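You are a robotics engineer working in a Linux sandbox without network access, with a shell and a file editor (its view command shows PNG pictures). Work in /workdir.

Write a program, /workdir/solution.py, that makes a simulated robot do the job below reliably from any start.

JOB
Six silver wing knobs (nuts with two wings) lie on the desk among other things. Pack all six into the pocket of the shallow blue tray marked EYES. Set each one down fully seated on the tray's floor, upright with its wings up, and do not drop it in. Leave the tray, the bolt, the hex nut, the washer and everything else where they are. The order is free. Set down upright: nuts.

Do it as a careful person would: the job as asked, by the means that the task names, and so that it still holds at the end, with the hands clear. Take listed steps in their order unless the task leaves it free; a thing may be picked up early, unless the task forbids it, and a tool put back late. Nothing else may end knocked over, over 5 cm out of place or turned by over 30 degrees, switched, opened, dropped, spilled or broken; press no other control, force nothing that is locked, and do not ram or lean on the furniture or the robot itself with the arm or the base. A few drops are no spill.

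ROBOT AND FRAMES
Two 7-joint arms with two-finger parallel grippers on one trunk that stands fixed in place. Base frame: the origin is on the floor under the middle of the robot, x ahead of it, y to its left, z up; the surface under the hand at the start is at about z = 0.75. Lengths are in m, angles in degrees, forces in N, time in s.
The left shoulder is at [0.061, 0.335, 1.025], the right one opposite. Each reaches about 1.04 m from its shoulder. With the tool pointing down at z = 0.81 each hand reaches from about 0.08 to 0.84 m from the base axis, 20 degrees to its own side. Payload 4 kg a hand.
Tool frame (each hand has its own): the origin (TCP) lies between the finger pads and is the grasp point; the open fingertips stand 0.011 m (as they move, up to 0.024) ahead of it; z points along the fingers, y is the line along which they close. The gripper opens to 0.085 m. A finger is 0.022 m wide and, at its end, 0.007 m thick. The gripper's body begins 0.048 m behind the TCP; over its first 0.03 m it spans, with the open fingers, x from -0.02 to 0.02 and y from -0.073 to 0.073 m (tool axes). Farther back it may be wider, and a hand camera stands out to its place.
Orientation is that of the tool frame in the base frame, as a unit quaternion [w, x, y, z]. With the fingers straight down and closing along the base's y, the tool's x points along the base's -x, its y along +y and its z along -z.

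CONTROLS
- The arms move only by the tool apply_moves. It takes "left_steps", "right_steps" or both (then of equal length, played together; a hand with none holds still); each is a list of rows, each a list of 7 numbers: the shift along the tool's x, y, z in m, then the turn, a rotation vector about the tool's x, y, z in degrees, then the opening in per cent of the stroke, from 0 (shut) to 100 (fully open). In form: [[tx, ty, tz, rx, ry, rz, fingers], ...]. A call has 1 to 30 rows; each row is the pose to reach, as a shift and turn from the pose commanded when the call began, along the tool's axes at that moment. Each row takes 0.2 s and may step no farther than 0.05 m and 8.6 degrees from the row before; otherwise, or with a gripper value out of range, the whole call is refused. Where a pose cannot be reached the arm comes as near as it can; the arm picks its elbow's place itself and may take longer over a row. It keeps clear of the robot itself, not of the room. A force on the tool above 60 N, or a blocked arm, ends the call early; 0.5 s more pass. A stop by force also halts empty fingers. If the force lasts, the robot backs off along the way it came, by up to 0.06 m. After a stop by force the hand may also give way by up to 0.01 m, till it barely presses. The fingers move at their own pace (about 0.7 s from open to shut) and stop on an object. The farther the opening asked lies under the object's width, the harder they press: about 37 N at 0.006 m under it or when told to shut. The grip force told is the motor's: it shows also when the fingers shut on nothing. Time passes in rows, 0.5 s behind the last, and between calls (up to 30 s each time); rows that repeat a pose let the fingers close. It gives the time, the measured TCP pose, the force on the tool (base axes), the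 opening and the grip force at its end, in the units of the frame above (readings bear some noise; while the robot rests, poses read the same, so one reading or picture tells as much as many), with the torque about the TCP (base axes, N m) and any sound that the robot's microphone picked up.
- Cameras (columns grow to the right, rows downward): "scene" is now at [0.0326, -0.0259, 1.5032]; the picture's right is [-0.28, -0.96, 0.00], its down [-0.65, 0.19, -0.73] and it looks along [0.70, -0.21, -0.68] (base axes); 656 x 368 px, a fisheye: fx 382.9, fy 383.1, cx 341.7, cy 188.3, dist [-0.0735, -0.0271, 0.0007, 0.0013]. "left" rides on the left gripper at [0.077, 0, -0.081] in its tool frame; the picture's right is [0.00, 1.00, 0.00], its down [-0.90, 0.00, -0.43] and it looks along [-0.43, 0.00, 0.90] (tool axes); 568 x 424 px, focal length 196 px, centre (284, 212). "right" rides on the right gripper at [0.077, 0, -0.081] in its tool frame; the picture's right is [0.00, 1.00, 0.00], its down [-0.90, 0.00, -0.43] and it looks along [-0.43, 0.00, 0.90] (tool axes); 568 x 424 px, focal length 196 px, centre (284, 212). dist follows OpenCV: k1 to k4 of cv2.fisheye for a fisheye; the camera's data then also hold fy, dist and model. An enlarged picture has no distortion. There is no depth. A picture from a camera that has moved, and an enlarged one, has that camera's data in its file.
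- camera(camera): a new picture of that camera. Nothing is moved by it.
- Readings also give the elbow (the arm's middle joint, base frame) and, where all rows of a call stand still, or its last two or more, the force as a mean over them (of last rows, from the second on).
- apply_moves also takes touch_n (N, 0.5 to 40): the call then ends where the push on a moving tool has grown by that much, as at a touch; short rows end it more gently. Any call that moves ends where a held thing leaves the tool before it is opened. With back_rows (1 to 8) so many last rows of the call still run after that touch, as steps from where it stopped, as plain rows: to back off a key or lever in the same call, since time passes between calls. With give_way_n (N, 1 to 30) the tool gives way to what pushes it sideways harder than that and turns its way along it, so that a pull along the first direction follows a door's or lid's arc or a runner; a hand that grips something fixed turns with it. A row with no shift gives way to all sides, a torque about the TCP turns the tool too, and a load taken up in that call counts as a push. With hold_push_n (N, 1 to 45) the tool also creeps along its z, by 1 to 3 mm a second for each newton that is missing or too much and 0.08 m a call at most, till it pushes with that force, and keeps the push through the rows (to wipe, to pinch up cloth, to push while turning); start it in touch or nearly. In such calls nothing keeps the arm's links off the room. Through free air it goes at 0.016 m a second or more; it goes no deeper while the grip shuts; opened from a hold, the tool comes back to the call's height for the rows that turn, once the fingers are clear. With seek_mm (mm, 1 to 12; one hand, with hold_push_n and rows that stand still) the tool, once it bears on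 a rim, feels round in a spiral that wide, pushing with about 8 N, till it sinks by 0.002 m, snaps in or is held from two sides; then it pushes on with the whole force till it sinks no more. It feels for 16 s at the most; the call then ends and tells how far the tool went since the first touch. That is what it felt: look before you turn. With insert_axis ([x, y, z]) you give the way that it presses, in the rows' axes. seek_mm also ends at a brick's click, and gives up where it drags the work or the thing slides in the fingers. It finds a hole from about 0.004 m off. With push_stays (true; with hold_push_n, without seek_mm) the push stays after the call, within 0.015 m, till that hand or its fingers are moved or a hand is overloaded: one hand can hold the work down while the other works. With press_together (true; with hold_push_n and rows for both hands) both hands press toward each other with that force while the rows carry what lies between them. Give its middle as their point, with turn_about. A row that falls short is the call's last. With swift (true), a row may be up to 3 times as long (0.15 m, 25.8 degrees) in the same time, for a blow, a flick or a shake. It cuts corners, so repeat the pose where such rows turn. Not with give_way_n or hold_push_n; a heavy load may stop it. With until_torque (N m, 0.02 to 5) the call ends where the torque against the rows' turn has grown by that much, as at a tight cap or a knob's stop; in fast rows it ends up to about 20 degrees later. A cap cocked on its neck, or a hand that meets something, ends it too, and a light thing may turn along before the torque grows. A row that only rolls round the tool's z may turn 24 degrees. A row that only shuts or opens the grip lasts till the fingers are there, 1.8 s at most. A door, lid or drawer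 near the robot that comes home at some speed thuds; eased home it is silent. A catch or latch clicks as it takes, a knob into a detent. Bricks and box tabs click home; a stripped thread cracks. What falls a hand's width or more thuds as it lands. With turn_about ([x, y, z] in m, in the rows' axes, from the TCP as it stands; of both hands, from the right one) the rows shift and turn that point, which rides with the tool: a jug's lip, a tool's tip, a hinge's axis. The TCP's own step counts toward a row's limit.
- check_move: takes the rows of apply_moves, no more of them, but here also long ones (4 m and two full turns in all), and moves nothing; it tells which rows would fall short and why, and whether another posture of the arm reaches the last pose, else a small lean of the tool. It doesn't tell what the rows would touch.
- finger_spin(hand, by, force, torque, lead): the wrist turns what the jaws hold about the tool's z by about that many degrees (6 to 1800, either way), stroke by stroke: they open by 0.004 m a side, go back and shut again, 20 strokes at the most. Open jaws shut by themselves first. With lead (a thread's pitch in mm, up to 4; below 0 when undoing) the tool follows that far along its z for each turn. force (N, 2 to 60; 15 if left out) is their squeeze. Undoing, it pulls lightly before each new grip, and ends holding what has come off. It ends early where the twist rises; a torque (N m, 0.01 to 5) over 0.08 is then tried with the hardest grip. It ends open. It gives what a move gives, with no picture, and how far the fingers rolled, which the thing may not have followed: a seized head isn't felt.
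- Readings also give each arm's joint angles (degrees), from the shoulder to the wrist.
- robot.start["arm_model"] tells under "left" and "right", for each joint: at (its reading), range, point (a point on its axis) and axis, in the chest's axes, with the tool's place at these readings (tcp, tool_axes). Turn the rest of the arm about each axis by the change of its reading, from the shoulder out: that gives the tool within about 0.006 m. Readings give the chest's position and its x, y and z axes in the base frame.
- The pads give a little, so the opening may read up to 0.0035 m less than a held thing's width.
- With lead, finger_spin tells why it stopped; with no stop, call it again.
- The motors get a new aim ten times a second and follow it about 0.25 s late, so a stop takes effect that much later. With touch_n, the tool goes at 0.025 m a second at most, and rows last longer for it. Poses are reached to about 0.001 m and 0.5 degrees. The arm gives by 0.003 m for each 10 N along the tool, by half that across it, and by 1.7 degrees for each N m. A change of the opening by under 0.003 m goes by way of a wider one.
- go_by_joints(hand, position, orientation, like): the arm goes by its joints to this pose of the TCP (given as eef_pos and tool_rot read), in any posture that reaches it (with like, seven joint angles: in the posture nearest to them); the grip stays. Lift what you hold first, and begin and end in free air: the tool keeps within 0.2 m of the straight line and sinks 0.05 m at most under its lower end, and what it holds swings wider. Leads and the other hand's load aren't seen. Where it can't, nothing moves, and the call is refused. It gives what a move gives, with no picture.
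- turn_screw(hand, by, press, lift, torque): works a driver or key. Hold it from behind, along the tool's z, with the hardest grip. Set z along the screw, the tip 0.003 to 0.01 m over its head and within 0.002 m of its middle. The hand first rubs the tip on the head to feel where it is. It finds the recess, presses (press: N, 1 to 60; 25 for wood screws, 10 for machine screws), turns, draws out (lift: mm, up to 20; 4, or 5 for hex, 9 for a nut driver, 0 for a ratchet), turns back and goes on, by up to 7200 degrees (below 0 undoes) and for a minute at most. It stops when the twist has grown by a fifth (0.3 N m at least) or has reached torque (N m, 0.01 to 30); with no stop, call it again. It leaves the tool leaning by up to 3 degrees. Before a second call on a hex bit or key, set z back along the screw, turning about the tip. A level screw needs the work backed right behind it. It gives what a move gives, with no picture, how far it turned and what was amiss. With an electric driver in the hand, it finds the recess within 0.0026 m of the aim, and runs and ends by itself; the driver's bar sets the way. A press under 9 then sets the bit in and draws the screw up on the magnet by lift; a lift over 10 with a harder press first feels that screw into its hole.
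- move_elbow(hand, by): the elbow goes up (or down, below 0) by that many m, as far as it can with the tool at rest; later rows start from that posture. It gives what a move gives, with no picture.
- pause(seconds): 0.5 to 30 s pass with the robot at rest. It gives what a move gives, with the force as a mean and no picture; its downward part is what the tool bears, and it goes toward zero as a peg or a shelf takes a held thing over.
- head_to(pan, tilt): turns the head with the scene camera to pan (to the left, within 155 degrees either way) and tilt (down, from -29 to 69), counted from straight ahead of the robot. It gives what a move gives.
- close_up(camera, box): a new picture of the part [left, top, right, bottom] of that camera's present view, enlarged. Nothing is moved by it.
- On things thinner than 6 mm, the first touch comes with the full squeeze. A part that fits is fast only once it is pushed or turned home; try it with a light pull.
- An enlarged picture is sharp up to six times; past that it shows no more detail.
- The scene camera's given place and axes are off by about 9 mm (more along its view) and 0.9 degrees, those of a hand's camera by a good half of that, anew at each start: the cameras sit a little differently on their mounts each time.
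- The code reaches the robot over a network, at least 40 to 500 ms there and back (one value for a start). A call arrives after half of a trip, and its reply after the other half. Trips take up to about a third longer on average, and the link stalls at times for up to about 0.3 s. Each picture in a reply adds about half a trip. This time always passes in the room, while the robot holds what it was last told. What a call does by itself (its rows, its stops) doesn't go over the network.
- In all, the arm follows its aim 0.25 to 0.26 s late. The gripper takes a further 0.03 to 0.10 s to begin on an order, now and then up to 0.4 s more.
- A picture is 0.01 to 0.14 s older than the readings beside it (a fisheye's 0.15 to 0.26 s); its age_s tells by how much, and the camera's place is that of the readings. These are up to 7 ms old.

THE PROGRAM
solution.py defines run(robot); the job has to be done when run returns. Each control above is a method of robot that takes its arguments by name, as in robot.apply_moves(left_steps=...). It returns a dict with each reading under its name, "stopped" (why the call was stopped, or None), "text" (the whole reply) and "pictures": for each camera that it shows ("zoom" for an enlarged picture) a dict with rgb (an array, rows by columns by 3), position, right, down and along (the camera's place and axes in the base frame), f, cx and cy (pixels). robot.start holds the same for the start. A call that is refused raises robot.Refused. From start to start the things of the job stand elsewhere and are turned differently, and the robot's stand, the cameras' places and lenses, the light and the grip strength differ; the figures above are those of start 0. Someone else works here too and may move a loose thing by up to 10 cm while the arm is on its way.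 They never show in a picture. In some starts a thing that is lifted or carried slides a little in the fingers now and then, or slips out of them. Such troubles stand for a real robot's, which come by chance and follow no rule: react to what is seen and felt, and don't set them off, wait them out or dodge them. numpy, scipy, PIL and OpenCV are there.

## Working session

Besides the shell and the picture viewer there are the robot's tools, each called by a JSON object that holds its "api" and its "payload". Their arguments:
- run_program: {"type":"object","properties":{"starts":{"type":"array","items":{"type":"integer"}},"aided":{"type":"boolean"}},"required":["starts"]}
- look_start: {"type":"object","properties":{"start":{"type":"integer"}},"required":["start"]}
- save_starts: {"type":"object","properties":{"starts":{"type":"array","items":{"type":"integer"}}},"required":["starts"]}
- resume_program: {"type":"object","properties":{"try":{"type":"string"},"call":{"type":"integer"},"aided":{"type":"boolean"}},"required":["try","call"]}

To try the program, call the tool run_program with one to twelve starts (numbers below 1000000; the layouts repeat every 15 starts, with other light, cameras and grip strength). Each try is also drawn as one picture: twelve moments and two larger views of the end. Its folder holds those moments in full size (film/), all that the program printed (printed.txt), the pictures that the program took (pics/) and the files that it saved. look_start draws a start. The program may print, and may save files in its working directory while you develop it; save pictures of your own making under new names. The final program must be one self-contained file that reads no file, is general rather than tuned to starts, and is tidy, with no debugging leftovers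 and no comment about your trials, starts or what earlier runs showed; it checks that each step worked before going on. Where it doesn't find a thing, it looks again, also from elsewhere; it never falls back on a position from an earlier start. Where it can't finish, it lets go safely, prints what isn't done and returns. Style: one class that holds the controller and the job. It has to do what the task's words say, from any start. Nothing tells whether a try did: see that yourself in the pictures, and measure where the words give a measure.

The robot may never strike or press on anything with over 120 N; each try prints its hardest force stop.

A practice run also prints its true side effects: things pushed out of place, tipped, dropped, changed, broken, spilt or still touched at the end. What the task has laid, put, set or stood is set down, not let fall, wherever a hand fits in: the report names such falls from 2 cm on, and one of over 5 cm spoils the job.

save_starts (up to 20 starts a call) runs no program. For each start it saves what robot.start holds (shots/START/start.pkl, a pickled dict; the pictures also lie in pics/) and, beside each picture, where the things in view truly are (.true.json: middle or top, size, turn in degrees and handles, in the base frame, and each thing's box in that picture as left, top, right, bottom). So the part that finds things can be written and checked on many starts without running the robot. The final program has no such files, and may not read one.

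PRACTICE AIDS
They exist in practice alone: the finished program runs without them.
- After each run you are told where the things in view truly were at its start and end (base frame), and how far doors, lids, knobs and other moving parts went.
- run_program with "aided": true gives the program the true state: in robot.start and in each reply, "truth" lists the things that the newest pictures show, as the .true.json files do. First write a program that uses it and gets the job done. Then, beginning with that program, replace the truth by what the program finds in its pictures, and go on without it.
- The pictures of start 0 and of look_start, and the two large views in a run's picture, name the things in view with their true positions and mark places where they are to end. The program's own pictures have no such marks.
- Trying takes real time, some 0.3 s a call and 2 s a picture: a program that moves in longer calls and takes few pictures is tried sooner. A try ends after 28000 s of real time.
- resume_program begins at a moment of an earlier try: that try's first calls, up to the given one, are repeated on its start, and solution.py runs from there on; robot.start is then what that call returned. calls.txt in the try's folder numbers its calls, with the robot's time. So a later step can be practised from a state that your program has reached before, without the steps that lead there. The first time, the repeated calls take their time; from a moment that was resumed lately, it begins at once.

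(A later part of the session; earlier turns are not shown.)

```bash
cd /workdir/dev; sed -n 720,1100p core.py; cat build.py tail.py drop.py
```

```text
        A slot of the tray comes first, then a handier spot on the desk, and last any other room in the tray.
        """
        destinations = [(1.2 + nut["moves"], self.desk_spots(nut["centre"]), DESK_Z)]
        if tray_too and nut["rest"] == "upright":
            destinations += [(toll, self.tray_spots(toll > 0), DESK_Z + TRAY_FLOOR) for toll in (0, 2.1)]
        best = (HOPELESS,)
        for toll, spots, floor in sorted(destinations, key=lambda d: d[0]):
            for cost, hand, grip in sorted(picks, key=lambda pick: pick[0])[:24]:
                if len(spots) and toll + cost + 0.3 < best[0]:
                    more, pose = self.best_place(hand, grip, spots, floor)
                    if toll + cost + more < best[0]:
                        best = (toll + cost + more, hand, grip, pose, floor)
                        DBG_best = "toll %.1f pick %.2f place %.2f" % (toll, cost, more)
        DBG("  plan", np.round(nut["centre"], 4), round(nut["yaw"]), nut["rest"], *((best[1], best[2]["hold"], np.round(best[2]["pose"], 3), "skew", best[2]["skew"], "open", round(best[2]["opening"], 3), "->", np.round(best[3], 3), DBG_best) if len(best) > 1 else ["NONE"]))
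        return best

    def plan(self, nut):
        """The hand and the grip with which to take a nut; awkward grips are weighed only if the plain ones won't do."""
        DBG_STATE(self, nut)
        self.target = nut
        for awkward, enough in ((0.3, 1.0), (np.inf, HOPELESS)):
            picks = [self.best_pick(hand, grip, 0.3 * self.tries(nut))
                     for grip in grips(nut) if grip["cost"] < awkward for hand in SIDES]
            best = self.best_transfer(nut, picks)
            if best[0] < enough:
                return best[1:3]
        raise RuntimeError("no grip and place suit a nut")

    def plan_place(self, hand, nut, tray_too):
        """The pose at which to set the held nut down, and the pose above it from which to do so."""
        best = self.best_transfer(nut, [(0, hand, self.grip)], tray_too)
        if best[0] == HOPELESS:
            raise RuntimeError("there is no place for the nut in hand")
        pose, floor = best[3:]
        return pose, raised(pose, CARRY_HEIGHT + DESK_Z - floor)

    # ----------------------------------------------------------------------------------------------- looking

    def carve(self, pic, bare):
        """Lowers the height map to the rays along which a picture shows the bare desk.

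        The desk's mirror image in a glossy wall looks like shaded desk, so that counts only if two views agree.
        """
        bare = cv2.erode(bare, np.ones((3, 3), np.uint8))
        light = gradients(pic["rgb"], 0.8)[0].mean(2)
        self.top = np.minimum(self.top, ceiling(pic, bare & (light > np.percentile(light, 90) - 0.3)))
        heights = ceiling(pic, bare)
        for place, earlier in self.views[-8:]:
            if apart(place, pic["position"]) > 0.05:
                self.top = np.minimum(self.top, np.maximum(heights, earlier))
        self.views = self.views[-8:] + [(pic["position"], heights)]

    def look_with_head(self):
        """Finds the desk and a first height map, with a margin for the doubt about the head camera's place."""
        self.readings = self.robot.head_to(pan=0, tilt=52)
        rows, columns = self.robot.start["pictures"]["scene"]["rgb"].shape[:2]
        pic = self.robot.close_up(camera="scene", box=[columns // 7, 0, 6 * columns // 7, rows])["pictures"]["zoom"]
        doubt = cv2.getStructuringElement(cv2.MORPH_ELLIPSE, (1 + 2 * round(0.022 * pic["f"]),) * 2)
        bare = bare_desk(pic)
        but_for_small_things = cv2.erode(cv2.morphologyEx(bare, cv2.MORPH_CLOSE, doubt, iterations=2), doubt)
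        self.top = np.minimum(ceiling(pic, cv2.erode(bare, doubt)),
                              np.maximum(ceiling(pic, bare & but_for_small_things), 0.04))
        labels = ndimage.label(from_above(pic, bare, 0))[0]
        self.desk = room(hull_of((labels == np.bincount(labels[labels > 0]).argmax()) & (self.top == 0))) > 0.004

    def calibrate(self, hand):
        """Finds where the hand's camera really sits, by looking at its own fingers against the bare desk."""
        self.set_fingers(hand, STROKE / 2)
        points = np.mgrid[0.36:0.7:0.02, -0.3:0.31:0.02].reshape(2, -1).T
        space = room(self.desk & (self.top < 0.05))[cells(points)] + 0.05 * SIDES[hand] * points[:, 1]
        for k in np.argsort(-space)[:80:10]:
            try:
                self.go_to_see(points[k], 0.26, [hand], angles=(42,), slant=20)
            except RuntimeError:
                continue
            pic = self.robot.close_up(camera=hand, box=[204, 215, 384, 349])["pictures"]["zoom"]
            offset, score = fit_mount(pic, self.readings[hand + "_grip_width"])
            DBG("calibrate", hand, np.round(offset * (1000, 1000, 1000, 1), 1), round(score, 2))
            if score > 0.7:
                self.mounts[hand] = offset
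                return
        raise RuntimeError(f"the {hand} camera does not see its fingers")

    def look(self, hand):
        """Takes a picture with a hand and updates the tray and the map; returns it and where small things lie."""
        pic = self.robot.camera(camera=hand)["pictures"][hand]
        pic = shifted(pic, self.mounts[hand])
        bare, blue = bare_desk(pic), blueness(pic["rgb"]) > 0.15
        self.carve(pic, bare)
        self.update_tray(pic, blue)
        plain = from_above(pic, bare | blue, 0.006)
        things = hull_of(plain) & ~plain & from_above(pic, np.ones_like(bare), 0.006)
        girth = ndimage.gaussian_filter(room(things), 1)
        peaks = (girth == ndimage.maximum_filter(girth, 11)) & (girth > 0.0045) & (girth < 0.022)
        peaks &= (ndimage.uniform_filter(plain * 1.0, 41) > 0.4) & (room(~self.desk) < 0.06)
        labels = ndimage.label(things)[0]
        for label in np.unique(labels[peaks & (self.top == 0)]):
            if 0 < (labels == label).sum() * CELL ** 2 < 0.002:
                self.top[labels == label] = np.maximum(self.top[labels == label], 0.012)
        open_desk = room(from_above(pic, bare, 0.006))
        self.nuts = [nut for nut in self.nuts if open_desk[cells(nut["centre"])] < 0.004]
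        self.erase_known()
        DBG("      spots", [(*np.round(CORNER + CELL * k, 3).tolist(), round(1000 * float(girth[tuple(k)]), 1)) for k in np.argwhere(peaks)])
        return pic, CORNER + CELL * np.argwhere(peaks)

    def update_tray(self, pic, blue):
        patches = room(from_above(pic, blue, TRAY_HEIGHT / 2) & self.desk) > 0.008
        count, _, sizes, middles = cv2.connectedComponentsWithStats(patches.astype(np.uint8))
        if count < 2:
            return
        middle = CORNER + CELL * middles[1 + sizes[1:, 4].argmax(), ::-1]
        starts = [(*middle, yaw) for yaw in range(0, 180, 45)] + ([] if self.tray is None else [self.tray])
        tray, score = fit_tray(pic, starts)
        DBG("      tray", np.round(tray, 4), round(score, 2))
        if score < 0.45:
            return
        if self.tray is not None:
            if score < self.tray_score and apart(tray, self.tray) < 0.007 and abs(np.sin(np.radians(tray[2] - self.tray[2]))) < 0.08:
                return
            tray[2] = self.tray[2] + (tray[2] - self.tray[2] + 90) % 180 - 90
            for nut in self.nuts:
                if self.in_tray(nut["centre"]):
                    spin = turn("z", tray[2] - self.tray[2])[:2, :2]
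                    nut["centre"][:2] = tray[:2] + spin @ (nut["centre"][:2] - self.tray[:2])
                    nut["yaw"] += tray[2] - self.tray[2]
        self.tray, self.tray_score = tray, min(score, 0.85)

    def erase_known(self):
        """Takes the tray and the nuts off the height map, as distance() knows their true shapes."""
        self.field = None
        if self.tray is not None:
            self.top[footprint(tray_rim(self.tray), 0.02)] = 0
        for nut in self.nuts:
            self.top[footprint(NUT_POINTS @ nut_axes(nut).T + nut["centre"], 0.016)] = 0

    def examine(self, hand, pic, spot, reach=0.012):
        """Looks closely at a spot that a picture shows; returns the wing nut there, if there is one."""
        floor = DESK_Z + TRAY_FLOOR * self.in_tray(spot)
        point = np.array([spot[0], spot[1], floor + 0.008])
        uv, size = project(pic, point), np.array(pic["rgb"].shape[1::-1])
        half = np.array([4 / 3, 1]) * 0.04 * pic["f"] / max((point - pic["position"]) @ pic["along"], 0.08)
        if np.any(uv < half / 2) or np.any(uv > size - half / 2):
            return None
        box = np.r_[np.maximum(uv - half, 0), np.minimum(uv + half, size)].astype(int).tolist()
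        close = shifted(self.robot.close_up(camera=hand, box=box)["pictures"]["zoom"], self.mounts[hand])
        nut = fit_nut(close, spot, floor, reach)
        if nut is None:
            return None
        known = min(self.nuts, key=lambda other: apart(other["centre"], nut["centre"]), default=None)
        if known is None or apart(known["centre"], nut["centre"]) > 0.013:
            known = dict(moves=0)
            self.nuts.append(known)
        known.update(nut)
        self.erase_known()
        return known

    def forget(self, nut):
        self.nuts = [other for other in self.nuts if other is not nut]

    def confirm(self, hand, nut):
        """Checks that a nut is still where it was seen, and measures it anew."""
        pic, _ = self.look(hand)
        if self.examine(hand, pic, nut["centre"]) is not nut:
            self.forget(nut)
            raise RuntimeError("a nut is no longer where it was seen")

    def scan(self, hand, near):
        """Takes a picture and examines the small things in it, from a point outward, while nuts are missing."""
        pic, spots = self.look(hand)
        for spot in sorted(spots, key=lambda spot: apart(spot, near)):
            new = all(apart(spot, nut["centre"]) > 0.02 for nut in self.nuts)
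            if len(self.nuts) < NUT_COUNT and new and apart(spot, near) < 0.25:
                self.examine(hand, pic, spot)

    def visit(self, point, distance, hands=SIDES, slant=0):
        """Scans the desk round a point, if a hand can get a view of it."""
        try:
            self.scan(self.go_to_see(point, distance, hands, slant=slant), point)
        except RuntimeError as trouble:
            print("Skipping a view, as", trouble)

    def survey_points(self, hand):
        """Points from whose views a hand sees its half of the desk."""
        points = CORNER + CELL * np.argwhere(self.desk)
        front = points[:, 0].min()
        edges = np.percentile(points[points[:, 0] < front + 0.15, 1], (0, 100))
        middle, half = edges.mean(), SIDES[hand] * np.ptp(edges) / 2
        return [(front + 0.08, middle + 0.6 * half), (front + 0.22, middle + 0.3 * half)]

    def survey(self):
        for hand in SIDES:
            self.take_turn(hand)
            self.calibrate(hand)
            self.scan(hand, self.pose(hand))
            for point in self.survey_points(hand):
                self.visit(point, 0.32, [hand])

    def search(self, last_seen, rounds):
        """Looks for missing nuts or the tray: where one was last seen, then all over the desk from other sides."""
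        points = [last_seen] * 2 + [p for hand in SIDES for p in self.survey_points(hand)] * rounds
        for k, point in enumerate(points):
            if point is not None and (len(self.nuts) < NUT_COUNT or self.tray is None):
                self.visit(point[:2] + (k > 5) * self.random.normal(0, 0.05, 2), 0.26, slant=0 if k == 1 else 24)

    # --------------------------------------------------------------------------------------------------- job

    def holding(self, hand):
        return abs(self.readings[hand + "_grip_width"] - self.grip["reading"]) < 0.0012 + 0.15 * self.grip["reading"]

    def pick(self, nut):
        """Looks at a nut from just above, takes hold of it and lifts it; returns the hand."""
        hand, grip = self.plan(nut)
        for _ in range(3):
            self.take_turn(hand)
            self.openings[hand] = grip["opening"]
            self.travel(hand, raised(grip["pose"], 0.06))
            self.confirm(hand, nut)
            before = hand
            hand, grip = self.plan(nut)
            change = raised(grip["pose"], 0.06) - self.pose(before)
            if hand == before and np.linalg.norm(change[:3]) < 0.02 and np.linalg.norm(change[3:]) < 25:
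                break
        self.take_turn(hand)
        self.openings[hand] = grip["opening"]
        self.travel(hand, raised(grip["pose"], 0.04))
        short, _ = self.lower(hand, grip["pose"])
        if short > 0.003:
            raise RuntimeError("the fingers met something before they were round the nut")
        self.grip = dict(grip, source=self.pose(hand))
        self.set_fingers(hand, 0)
        if not self.holding(hand):
            raise RuntimeError("the fingers did not close on the nut as they should")
        self.forget(nut)
        self.move(hand, raised(self.pose(hand), CARRY_HEIGHT + DESK_Z - nut["floor"]), step=0.012)
        return hand

    def hover_over_place(self, hand, nut, tray_too):
        """Carries the held nut to a place that is still free when seen from just above; returns its pose there."""
        pose, above = self.plan_place(hand, nut, tray_too)
        for _ in range(4):
            self.travel(hand, above)
            self.grip["pose"] = pose
            self.look(hand)
            pose, above = self.plan_place(hand, nut, tray_too)
            if apart(pose, self.grip["pose"]) < 0.008 and abs(pose[3] - self.grip["pose"][3]) < 15:
                break
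        self.travel(hand, above)
        return pose

    def let_go(self, hand):
        self.set_fingers(hand, max(self.readings[hand + "_grip_width"] + 0.002, self.grip["width"]) + NARROW_GAP)
        self.grip = None

    def place(self, hand, nut):
        """Sets the held nut down by touch; returns where it stands. If the tray won't take it, the desk does."""
        for tray_too in (True, True, False, False):
            pose = self.hover_over_place(hand, nut, tray_too)
            above = self.pose(hand)
            short, touched = self.lower(hand, raised(pose, -OVERSHOOT))
            DBG("  set down", round(short - OVERSHOOT, 4), touched)
            if not self.holding(hand):
                raise RuntimeError("the nut left the fingers")
            if touched and short - OVERSHOOT < 0.009:
                spot = self.pose(hand)[:3] + self.axes(hand) @ self.grip["centre"]
                self.let_go(hand)
                self.move(hand, raised(self.pose(hand), 0.06), step=0.012)
                return spot
            self.move(hand, above, step=0.012)
        raise RuntimeError("the nut did not come down on the floor")

    def transfer(self, nut):
        """Moves one nut and checks, from above, how it stands."""
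        hand = self.pick(nut)
        skew = self.grip["skew"]
        spot = self.place(hand, nut)
        nut.update(centre=spot, yaw=self.pose(hand)[3] - skew, moves=nut["moves"] + 1)
        self.nuts.append(nut)
        self.target = None
        self.confirm(self.go_to_see(spot, 0.22), nut)

    def recover(self):
        """After a failed step: puts back what is held, if anything is, and lifts the hand clear."""
        hand = self.working
        if self.grip:
            if self.readings[hand + "_grip_width"] > 0.002 and self.pose(hand)[2] > self.grip["source"][2] + 0.01:
                try:
                    self.travel(hand, raised(self.grip["source"], CARRY_HEIGHT))
                except RuntimeError as trouble:
                    print("Setting the nut down here, as", trouble)
                self.lower(hand, raised(self.pose(hand), self.grip["source"][2] - self.pose(hand)[2] - OVERSHOOT))
            self.let_go(hand)
        pose = self.pose(hand)
        self.play(hand, np.linspace(pose, raised(pose, max(DESK_Z + 0.09 - pose[2], 0)), 7))

    def is_packed(self, nut):
        """Whether a nut stands in the tray. One that fell in is set down anew, unless no grip reaches it."""
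        return self.in_tray(nut["centre"]) and nut["rest"] == "upright" and (nut["moves"] or self.tries(nut) > 1)

    def unpacked(self):
        return NUT_COUNT - sum(bool(self.is_packed(nut)) for nut in self.nuts)

    def next_nut(self):
        """Of the nuts still to do: first those that lie loose in the tray, then those nearest the working hand."""
        todo = [nut for nut in self.nuts if not self.is_packed(nut) and self.tries(nut) < 6]
        side = SIDES[self.working]
        return min(todo, default=None,
                   key=lambda nut: (self.tries(nut) // 2, not self.in_tray(nut["centre"]), -side * nut["centre"][1]))

    def inspect(self):
        """Looks into the tray once more and measures every nut anew."""
        hand = self.go_to_see(self.tray, 0.22, angles=(0, 12))
        pic, _ = self.look(hand)
        for nut in list(self.nuts):
            if self.examine(hand, pic, nut["centre"], 0.006) is not nut:
                self.forget(nut)

    def pack(self):
        last_seen = None
        for _ in range(40):
            if not self.unpacked():
                self.inspect()
                last_seen = self.tray
            self.search(last_seen, 1 if self.next_nut() else 3)
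            nut = self.next_nut()
            if nut is None or self.tray is None:
                return
            try:
                self.transfer(nut)
            except (RuntimeError, self.robot.Refused) as trouble:
                print("Looking again, as", trouble)
                DBG("TROUBLE", trouble)
                self.troubles.append(nut["centre"].copy())
                last_seen = self.pose(self.working) if self.grip else nut["centre"]
                self.recover()
                self.forget(nut)
            self.target = None

    def run(self):
        try:
            self.clear_the_view()
            self.look_with_head()
            self.survey()
            self.pack()
            self.take_turn(None)
        except (RuntimeError, self.robot.Refused) as trouble:
            print("Stopping, as", trouble)
            if self.working:
                self.recover()
        if self.unpacked():
            print(f"Not done: {self.unpacked()} of the six wing nuts do not stand upright in the tray.")
        else:
            print("All six wing nuts stand upright in the tray.")


def run(robot):
    NutPacker(robot).run()
import sys,re
src=open('/workdir/dev/core.py').read()
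if len(sys.argv)>1 and sys.argv[1]=='final':
    out=''.join(l for l in src.splitlines(True) if not l.lstrip().startswith('DBG'))
else:
    out=src+open('/workdir/dev/tail.py').read()
    if len(sys.argv)>1: out+=open(sys.argv[1]).read()
compile(out,'solution.py','exec')
open('/workdir/solution.py','w').write(out)


# ---- dev harness
import time as _time, pickle as _pickle, traceback as _tb
np.set_printoptions(suppress=True, linewidth=200)
_LOG = open("dbg.txt", "w")
def DBG(*a):
    print(*a, file=_LOG, flush=True)
_STATES = []
def DBG_STATE(job, nut):
    import copy, zlib
    _STATES.append(zlib.compress(_pickle.dumps(({k: v for k, v in vars(job).items() if k not in ("robot", "field", "readings", "views")}, {k: v for k, v in job.readings.items() if k not in ("pictures", "truth")}, nut, job.robot.n))))
class _Proxy:
    def __init__(s, r):
        s.r = r; s.start = r.start; s.Refused = r.Refused; s.n = 0; s.pics = []; s.truth = {}; s.last = r.start; s.known = []; s.poses = []
    def __getattr__(s, name):
        f = getattr(s.r, name)
        def call(**kw):
            s.n += 1
            rep = f(**kw)
            h = "left" if "left_steps" in kw or kw.get("hand") == "left" else "right"
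            if "time_s" in rep and name not in ("camera", "close_up"):
                s.last = rep
                DBG("#%d %s %s t=%.1f rows=%s p=%s w=%.4f F=%s j=%s %s" % (s.n, name, h, rep["time_s"], len(kw.get(h + "_steps", [])), rep[h + "_eef_pos"], rep[h + "_grip_width"], rep[h + "_contact_force"], np.round(rep[h + "_joint angles"]).astype(int), ("e=%s " % np.round(rep[h + "_elbow"], 2)) + (rep["stopped"] or "")))
                s.poses.append((s.n, h, rep[h + "_eef_pos"], rep[h + "_tool_rot"], rep[h + "_elbow"], rep[h + "_grip_width"], rep[h + "_joint angles"]))
                extra = [l for l in rep["text"].splitlines() if "sound" in l.lower() or "heard" in l.lower()]
                if extra: DBG("   SOUND", extra)
            else:
                DBG("#%d %s %s" % (s.n, name, kw))
                for pic in rep.get("pictures", {}).values():
                    s.pics.append((s.n, name, kw, {k: v for k, v in pic.items() if k != "rgb"}, cv2.imencode(".png", pic["rgb"])[1], {k: v for k, v in s.last.items() if k not in ("pictures", "text", "truth", "arm_model")}, rep.get("truth")))
            now = [(t["name"][:8], *np.round(t["centre"], 4).tolist(), round(t.get("yaw", 0)), round(t.get("tilt", 0))) for t in rep.get("truth") or [] if t["name"] in ("wing nut", "eye tray")]
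            new = [t for t in now if t not in s.known]
            if new: DBG("        TRUTH", *new)
            s.known += new
            return rep
        return call
def run(robot):
    p = _Proxy(robot); job = NutPacker(p); t0 = _time.time()
    try:
        job.run()
    except Exception:
        DBG(_tb.format_exc()); print(_tb.format_exc()[-600:])
    finally:
        DBG("real %.0f cpu %.0f" % (_time.time() - t0, _time.process_time()))
        _pickle.dump(dict(poses=p.poses, states=_STATES, pics=p.pics, top=job.top, desk=job.desk, nuts=job.nuts, tray=job.tray, mounts=job.mounts), open("log.pkl", "wb"))

# ---- dev only: let nuts fall on purpose, to practise the recovery
_place = NutPacker.place
def _dropping(self, hand, nut):
    k = self.drops = getattr(self, "drops", -1) + 1
    rng = np.random.default_rng(k + int(1e5 * abs(self.tray[0])))
    if nut["rest"] != "upright" or self.grip["width"] > 0.03 or getattr(self, "done", 0) >= 6 or (k % 3 == 2):
        return _place(self, hand, nut)
    self.done = getattr(self, "done", 0) + 1
    mode = ["desk tilt", "tray tilt", "rim", "desk move", "tray move", "tray tilt"][self.done - 1]
    pose = self.hover_over_place(hand, nut, not mode.startswith("desk"))
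    p = self.pose(hand)
    if mode == "rim":
        out = unit(p[:2] - self.tray[:2])
        while self.in_tray(p, -0.002): p[:2] += 0.002 * out
        self.move(hand, p)
    if mode.endswith("tilt"):
        p[4] = 40; p[2] += 0.004
        self.travel(hand, p)
    rows = np.array([p + np.r_[unit(rng.normal(size=2)) * 0, 0, 0, 0]] * 4)
    if mode.endswith("move"):
        way = np.r_[unit(self.tray[:2] - p[:2]) * 0.014, 0, 0, 0]
        rows = np.array([p + way * i for i in range(1, 5)])
    self.openings[hand] = 0.035
    self.play(hand, rows)
    self.set_fingers(hand, 0)
    DBG("DROP", mode)
    raise RuntimeError("dropped " + mode)
NutPacker.place = _dropping
```

```bash
cd /workdir/dev; python build.py; tail -5 ../solution.py; ls ../runs | tail -8
```

```text
    except Exception:
        DBG(_tb.format_exc()); print(_tb.format_exc()[-600:])
    finally:
        DBG("real %.0f cpu %.0f" % (_time.time() - t0, _time.process_time()))
        _pickle.dump(dict(poses=p.poses, states=_STATES, pics=p.pics, top=job.top, desk=job.desk, nuts=job.nuts, tray=job.tray, mounts=job.mounts), open("log.pkl", "wb"))
008_start39
008_start41
008_start43
008_start44
009_start30
009_start32
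009_start34
009_start39
```

{"api": "run_program", "payload": {"starts": [50,56,53,55,57,46,58], "aided": true}}

```text
start 50: the program ran to its end; ended at 411 s after 190 calls; force stops 0; side effects: none; picture: runs/010_start50/film.png
truly, at the start (base frame, m): wing nut middle [0.591, 0.084, 0.76], turned 5.0 degrees; eye tray middle [0.545, -0.175, 0.766], turned -172.0 degrees; wing nut middle [0.478, 0.021, 0.76], turned -177.0 degrees; wing nut middle [0.414, -0.01, 0.76], turned 62.0 degrees; wing nut middle [0.607, 0.003, 0.76], turned -29.0 degrees; wing nut middle [0.621, -0.339, 0.76], turned -53.0 degrees; wing nut middle [0.51, -0.291, 0.76], turned 21.0 degrees; vision computer power button middle [0.563, -0.498, 0.977], slid to -0.0 (shut 0.0, open 0.002); washer middle [0.56, -0.31, 0.751], turned -90.0 degrees; bolt middle [0.53, 0.05, 0.759], turned -90.0 degrees; pen pot middle [0.7, -0.3, 0.799], turned -90.0 degrees; vision computer middle [0.752, -0.46, 0.934], turned -90.0 degrees; brass screw eye middle [0.75, 0.1, 0.804], turned -90.0 degrees; brass screw eye middle [0.75, 0.16, 0.804], turned -90.0 degrees; brass screw eye middle [0.75, 0.04, 0.804], turned -90.0 degrees; nut middle [0.49, -0.075, 0.754], turned -90.0 degrees
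truly, at the end (base frame, m): wing nut middle [0.506, -0.157, 0.764], turned 98.0 degrees; eye tray middle [0.545, -0.175, 0.766], turned -172.0 degrees; wing nut middle [0.513, -0.204, 0.764], turned 98.0 degrees; wing nut middle [0.579, -0.147, 0.764], turned 97.0 degrees; wing nut middle [0.585, -0.192, 0.764], turned -83.0 degrees; wing nut middle [0.548, -0.193, 0.764], turned -82.0 degrees; wing nut middle [0.541, -0.15, 0.764], turned 98.0 degrees; capture button middle [0.375, 0.58, 0.784], slid to -0.0 (shut 0.0, open 0.002); washer middle [0.56, -0.31, 0.751], turned -90.0 degrees; vision computer middle [0.752, -0.46, 0.934], turned -90.0 degrees; pen pot middle [0.7, -0.3, 0.799], turned -90.0 degrees
truly, parts that move: vision computer power button slides from 0 (shut) to 2 (open) mm: -0 at the start, -0 to -0 on the way, -0 at the end; capture button slides from 0 (shut) to 2 (open) mm: -0 at the start, -0 to -0 on the way, -0 at the end
All six wing nuts stand upright in the tray.

start 56: the program ran to its end; ended at 507 s after 216 calls; force stops 0; side effects: none; picture: runs/010_start56/film.png
truly, at the start (base frame, m): wing nut middle [0.442, 0.038, 0.76], turned 4.0 degrees; eye tray middle [0.596, -0.114, 0.766], turned 165.0 degrees; wing nut middle [0.602, 0.164, 0.76], turned -47.0 degrees; wing nut middle [0.653, 0.012, 0.76], turned 61.0 degrees; wing nut middle [0.435, -0.086, 0.76], turned 109.0 degrees; wing nut middle [0.508, -0.405, 0.76], turned 83.0 degrees; wing nut middle [0.595, -0.274, 0.76], turned 55.0 degrees; vision computer power button middle [0.563, -0.498, 0.977], slid to -0.0 (shut 0.0, open 0.002); bolt middle [0.53, 0.05, 0.759], turned -90.0 degrees; washer middle [0.56, -0.31, 0.751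], turned -90.0 degrees; vision computer middle [0.752, -0.46, 0.934], turned -90.0 degrees; brass screw eye middle [0.75, 0.1, 0.804], turned -90.0 degrees; pen pot middle [0.7, -0.3, 0.799], turned -90.0 degrees; brass screw eye middle [0.75, 0.16, 0.804], turned -90.0 degrees; brass screw eye middle [0.75, 0.04, 0.804], turned -90.0 degrees; nut middle [0.49, -0.075, 0.754], turned -90.0 degrees
truly, at the end (base frame, m): wing nut middle [0.626, -0.145, 0.764], turned 75.0 degrees; eye tray middle [0.596, -0.114, 0.766], turned 165.0 degrees; wing nut middle [0.637, -0.103, 0.764], turned -106.0 degrees; wing nut middle [0.566, -0.084, 0.764], turned -105.0 degrees; wing nut middle [0.554, -0.124, 0.764], turned -105.0 degrees; wing nut middle [0.601, -0.095, 0.764], turned 75.0 degrees; wing nut middle [0.591, -0.136, 0.764], turned 93.0 degrees; capture button middle [0.375, 0.58, 0.784], slid to -0.0 (shut 0.0, open 0.002); washer middle [0.56, -0.31, 0.751], turned -90.0 degrees; vision computer middle [0.752, -0.46, 0.934], turned -90.0 degrees; pen pot middle [0.7, -0.3, 0.799], turned -90.0 degrees
truly, parts that move: vision computer power button slides from 0 (shut) to 2 (open) mm: -0 at the start, -0 to -0 on the way, -0 at the end; capture button slides from 0 (shut) to 2 (open) mm: -0 at the start, -0 to -0 on the way, -0 at the end
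Looking again, as a nut is no longer where it was seen
Looking again, as no grip and place suit a nut
All six wing nuts stand upright in the tray.

start 53: the program ran to its end; ended at 429 s after 223 calls; force stops 0; side effects: none; picture: runs/010_start53/film.png
truly, at the start (base frame, m): wing nut middle [0.649, 0.16, 0.76], turned 78.0 degrees; eye tray middle [0.581, -0.051, 0.766], turned 103.0 degrees; wing nut middle [0.397, 0.098, 0.76], turned 112.0 degrees; wing nut middle [0.55, 0.185, 0.76], turned 107.0 degrees; wing nut middle [0.476, 0.013, 0.76], turned -157.0 degrees; wing nut middle [0.567, -0.217, 0.76], turned 12.0 degrees; wing nut middle [0.609, -0.265, 0.76], turned 131.0 degrees; vision computer power button middle [0.563, -0.448, 0.977], slid to -0.0 (shut 0.0, open 0.002); washer middle [0.56, -0.26, 0.751], turned -90.0 degrees; brass screw eye middle [0.75, 0.21, 0.804], turned -90.0 degrees; brass screw eye middle [0.75, 0.15, 0.804], turned -90.0 degrees; bolt middle [0.53, 0.1, 0.759], turned -90.0 degrees; pen pot middle [0.7, -0.25, 0.799], turned -90.0 degrees; test block middle [0.75, 0.15, 0.772], turned -90.0 degrees; brass screw eye middle [0.75, 0.09, 0.804], turned -90.0 degrees; nut middle [0.49, -0.025, 0.754], turned -90.0 degrees
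truly, at the end (base frame, m): wing nut middle [0.552, -0.02, 0.764], turned 13.0 degrees; eye tray middle [0.581, -0.051, 0.766], turned 103.0 degrees; wing nut middle [0.61, -0.081, 0.764], turned 13.0 degrees; wing nut middle [0.569, -0.092, 0.764], turned -168.0 degrees; wing nut middle [0.603, -0.046, 0.764], turned 12.0 degrees; wing nut middle [0.558, -0.057, 0.764], turned 13.0 degrees; wing nut middle [0.594, -0.007, 0.764], turned -165.0 degrees; capture button middle [0.375, 0.63, 0.784], slid to -0.0 (shut 0.0, open 0.002); washer middle [0.56, -0.26, 0.751], turned -90.0 degrees; vision computer middle [0.752, -0.41, 0.934], turned -90.0 degrees; pen pot middle [0.7, -0.25, 0.799], turned -90.0 degrees
truly, parts that move: vision computer power button slides from 0 (shut) to 2 (open) mm: -0 at the start, -0 to -0 on the way, -0 at the end; capture button slides from 0 (shut) to 2 (open) mm: -0 at the start, -0 to -0 on the way, -0 at the end
Looking again, as the fingers did not close on the nut as they should
All six wing nuts stand upright in the tray.

start 55: the program ran to its end; ended at 430 s after 230 calls; force stops 0; side effects: none; picture: runs/010_start55/film.png
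truly, at the start (base frame, m): wing nut middle [0.81, 0.161, 0.76], turned 149.0 degrees; eye tray middle [0.777, 0.012, 0.766], turned 115.0 degrees; wing nut middle [0.626, 0.19, 0.76], turned -31.0 degrees; wing nut middle [0.679, 0.232, 0.76], turned 113.0 degrees; wing nut middle [0.651, -0.04, 0.76], turned 72.0 degrees; wing nut middle [0.642, -0.111, 0.76], turned 108.0 degrees; wing nut middle [0.681, -0.307, 0.76], turned 12.0 degrees; bolt middle [0.68, 0.15, 0.759], turned -90.0 degrees; washer middle [0.71, -0.21, 0.751], turned -90.0 degrees; nut middle [0.64, 0.025, 0.754], turned -90.0 degrees; pen pot middle [0.85, -0.2, 0.799], turned -90.0 degrees; vision computer middle [0.902, -0.36, 0.934], turned -90.0 degrees; brass screw eye middle [0.9, 0.2, 0.804], turned -90.0 degrees
truly, at the end (base frame, m): eye tray middle [0.778, 0.012, 0.766], turned 115.0 degrees; wing nut middle [0.812, -0.012, 0.764], turned -155.0 degrees; wing nut middle [0.742, 0.037, 0.764], turned -154.0 degrees; wing nut middle [0.772, -0.03, 0.764], turned 25.0 degrees; wing nut middle [0.755, 0.004, 0.764], turned 37.0 degrees; wing nut middle [0.796, 0.022, 0.764], turned 22.0 degrees
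truly, parts that move: capture button slides from 0 (shut) to 2 (open) mm: -0 at the start, -0 to -0 on the way, -0 at the end; vision computer power button slides from 0 (shut) to 2 (open) mm: -0 at the start, -0 to -0 on the way, -0 at the end
Looking again, as the fingers did not close on the nut as they should
All six wing nuts stand upright in the tray.

start 57: the program ran to its end; ended at 377 s after 201 calls; force stops 0; side effects: none; picture: runs/010_start57/film.png
truly, at the start (base frame, m): wing nut middle [0.51, 0.278, 0.76], turned 54.0 degrees; eye tray middle [0.691, 0.084, 0.766], turned 100.0 degrees; wing nut middle [0.71, 0.243, 0.76], turned 3.0 degrees; wing nut middle [0.472, 0.104, 0.76], turned 123.0 degrees; wing nut middle [0.521, -0.217, 0.76], turned -48.0 degrees; wing nut middle [0.511, -0.027, 0.76], turned 147.0 degrees; wing nut middle [0.562, -0.326, 0.76], turned 140.0 degrees; bolt middle [0.58, 0.15, 0.759], turned -90.0 degrees; nut middle [0.54, 0.025, 0.754], turned -90.0 degrees; brass screw eye middle [0.8, 0.26, 0.804], turned -90.0 degrees; brass screw eye middle [0.8, 0.2, 0.804], turned -90.0 degrees; washer middle [0.61, -0.21, 0.751], turned -90.0 degrees; brass screw eye middle [0.8, 0.14, 0.804], turned -90.0 degrees; test block middle [0.8, 0.2, 0.772], turned -90.0 degrees; pen pot middle [0.75, -0.2, 0.799], turned -90.0 degrees; vision computer middle [0.802, -0.36, 0.934], turned -90.0 degrees
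truly, at the end (base frame, m): wing nut middle [0.706, 0.125, 0.764], turned 10.0 degrees; eye tray middle [0.691, 0.084, 0.766], turned 100.0 degrees; wing nut middle [0.719, 0.05, 0.764], turned 10.0 degrees; wing nut middle [0.663, 0.117, 0.764], turned -170.0 degrees; wing nut middle [0.67, 0.08, 0.764], turned 10.0 degrees; wing nut middle [0.675, 0.044, 0.764], turned -165.0 degrees; wing nut middle [0.714, 0.088, 0.764], turned 177.0 degrees; capture button middle [0.425, 0.68, 0.784], slid to -0.0 (shut 0.0, open 0.002); vision computer middle [0.802, -0.36, 0.934], turned -90.0 degrees; bolt middle [0.58, 0.15, 0.759], turned -90.0 degrees
truly, parts that move: capture button slides from 0 (shut) to 2 (open) mm: -0 at the start, -0 to -0 on the way, -0 at the end; vision computer power button slides from 0 (shut) to 2 (open) mm: -0 at the start, -0 to -0 on the way, -0 at the end
All six wing nuts stand upright in the tray.

start 46: the program ran to its end; ended at 551 s after 299 calls; force stops 0; side effects: none; picture: runs/010_start46/film.png
truly, at the start (base frame, m): wing nut middle [0.37, 0.141, 0.76], turned 119.0 degrees; eye tray middle [0.559, -0.104, 0.766], turned 136.0 degrees; wing nut middle [0.6, 0.119, 0.76], turned 9.0 degrees; wing nut middle [0.408, 0.037, 0.76], turned 12.0 degrees; wing nut middle [0.481, -0.341, 0.76], turned -4.0 degrees; wing nut middle [0.379, -0.076, 0.76], turned -59.0 degrees; wing nut middle [0.403, -0.342, 0.76], turned -108.0 degrees; vision computer power button middle [0.513, -0.498, 0.977], slid to -0.0 (shut 0.0, open 0.002); bolt middle [0.48, 0.05, 0.759], turned -90.0 degrees; brass screw eye middle [0.7, 0.16, 0.804], turned -90.0 degrees; brass screw eye middle [0.7, 0.1,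 0.804], turned -90.0 degrees; brass screw eye middle [0.7, 0.04, 0.804], turned -90.0 degrees; test block middle [0.7, 0.1, 0.772], turned -90.0 degrees; washer middle [0.51, -0.31, 0.751], turned -90.0 degrees; vision computer middle [0.702, -0.46, 0.934], turned -90.0 degrees; pen pot middle [0.65, -0.3, 0.799], turned -90.0 degrees
truly, at the end (base frame, m): wing nut middle [0.57, -0.146, 0.764], turned 46.0 degrees; eye tray middle [0.559, -0.104, 0.766], turned 136.0 degrees; wing nut middle [0.632, 0.179, 0.76], turned -9.0 degrees; wing nut middle [0.601, -0.115, 0.764], turned 45.0 degrees; wing nut middle [0.518, -0.093, 0.764], turned -134.0 degrees; wing nut middle [0.544, -0.121, 0.764], turned -135.0 degrees; vision computer power button middle [0.513, -0.498, 0.977], slid to -0.0 (shut 0.0, open 0.002); capture button middle [0.325, 0.58, 0.784], slid to -0.0 (shut 0.0, open 0.002); washer middle [0.51, -0.31, 0.751], turned -90.0 degrees; vision computer middle [0.702, -0.46, 0.934], turned -90.0 degrees; pen pot middle [0.65, -0.3, 0.799], turned -90.0 degrees; peg stand middle [0.544, 0.846, 0.792], turned -76.0 degrees
truly, parts that move: vision computer power button slides from 0 (shut) to 2 (open) mm: -0 at the start, -0 to -0 on the way, -0 at the end; capture button slides from 0 (shut) to 2 (open) mm: -0 at the start, -0 to -0 on the way, -0 at the end
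Looking again, as the fingers did not close on the nut as they should
Not done: 1 of the six wing nuts do not stand upright in the tray.

start 58: the program ran to its end; ended at 410 s after 222 calls; force stops 0; side effects: none; picture: runs/010_start58/film.png
truly, at the start (base frame, m): wing nut middle [0.604, 0.234, 0.76], turned 70.0 degrees; eye tray middle [0.695, 0.015, 0.766], turned 89.0 degrees; wing nut middle [0.522, 0.175, 0.76], turned -117.0 degrees; wing nut middle [0.482, 0.013, 0.76], turned -118.0 degrees; wing nut middle [0.45, -0.256, 0.76], turned -149.0 degrees; wing nut middle [0.55, -0.341, 0.76], turned 103.0 degrees; wing nut middle [0.583, -0.098, 0.76], turned -103.0 degrees; bolt middle [0.58, 0.15, 0.759], turned -90.0 degrees; nut middle [0.54, 0.025, 0.754], turned -90.0 degrees; vision computer power button middle [0.613, -0.398, 0.977], slid to -0.0 (shut 0.0, open 0.002); brass screw eye middle [0.8, 0.14, 0.804], turned -90.0 degrees; washer middle [0.61, -0.21, 0.751], turned -90.0 degrees; brass screw eye middle [0.8, 0.2, 0.804], turned -90.0 degrees; brass screw eye middle [0.8, 0.26, 0.804], turned -90.0 degrees; test block middle [0.8, 0.2, 0.772], turned -90.0 degrees; pen pot middle [0.75, -0.2, 0.799], turned -90.0 degrees
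truly, at the end (base frame, m): wing nut middle [0.673, 0.014, 0.764], turned -2.0 degrees; eye tray middle [0.695, 0.015, 0.766], turned 89.0 degrees; wing nut middle [0.717, -0.024, 0.764], turned 178.0 degrees; wing nut middle [0.716, 0.051, 0.764], turned -171.0 degrees; wing nut middle [0.671, -0.021, 0.764], turned 179.0 degrees; wing nut middle [0.715, 0.016, 0.764], turned 166.0 degrees; wing nut middle [0.678, 0.053, 0.764], turned -2.0 degrees; capture button middle [0.425, 0.68, 0.784], slid to -0.0 (shut 0.0, open 0.002); washer middle [0.61, -0.21, 0.751], turned -90.0 degrees; vision computer middle [0.802, -0.36, 0.934], turned -90.0 degrees; bolt middle [0.58, 0.15, 0.759], turned -90.0 degrees
truly, parts that move: vision computer power button slides from 0 (shut) to 2 (open) mm: -0 at the start, -0 to -0 on the way, -0 at the end; capture button slides from 0 (shut) to 2 (open) mm: -0 at the start, -0 to -0 on the way, -0 at the end
All six wing nuts stand upright in the tray.
```

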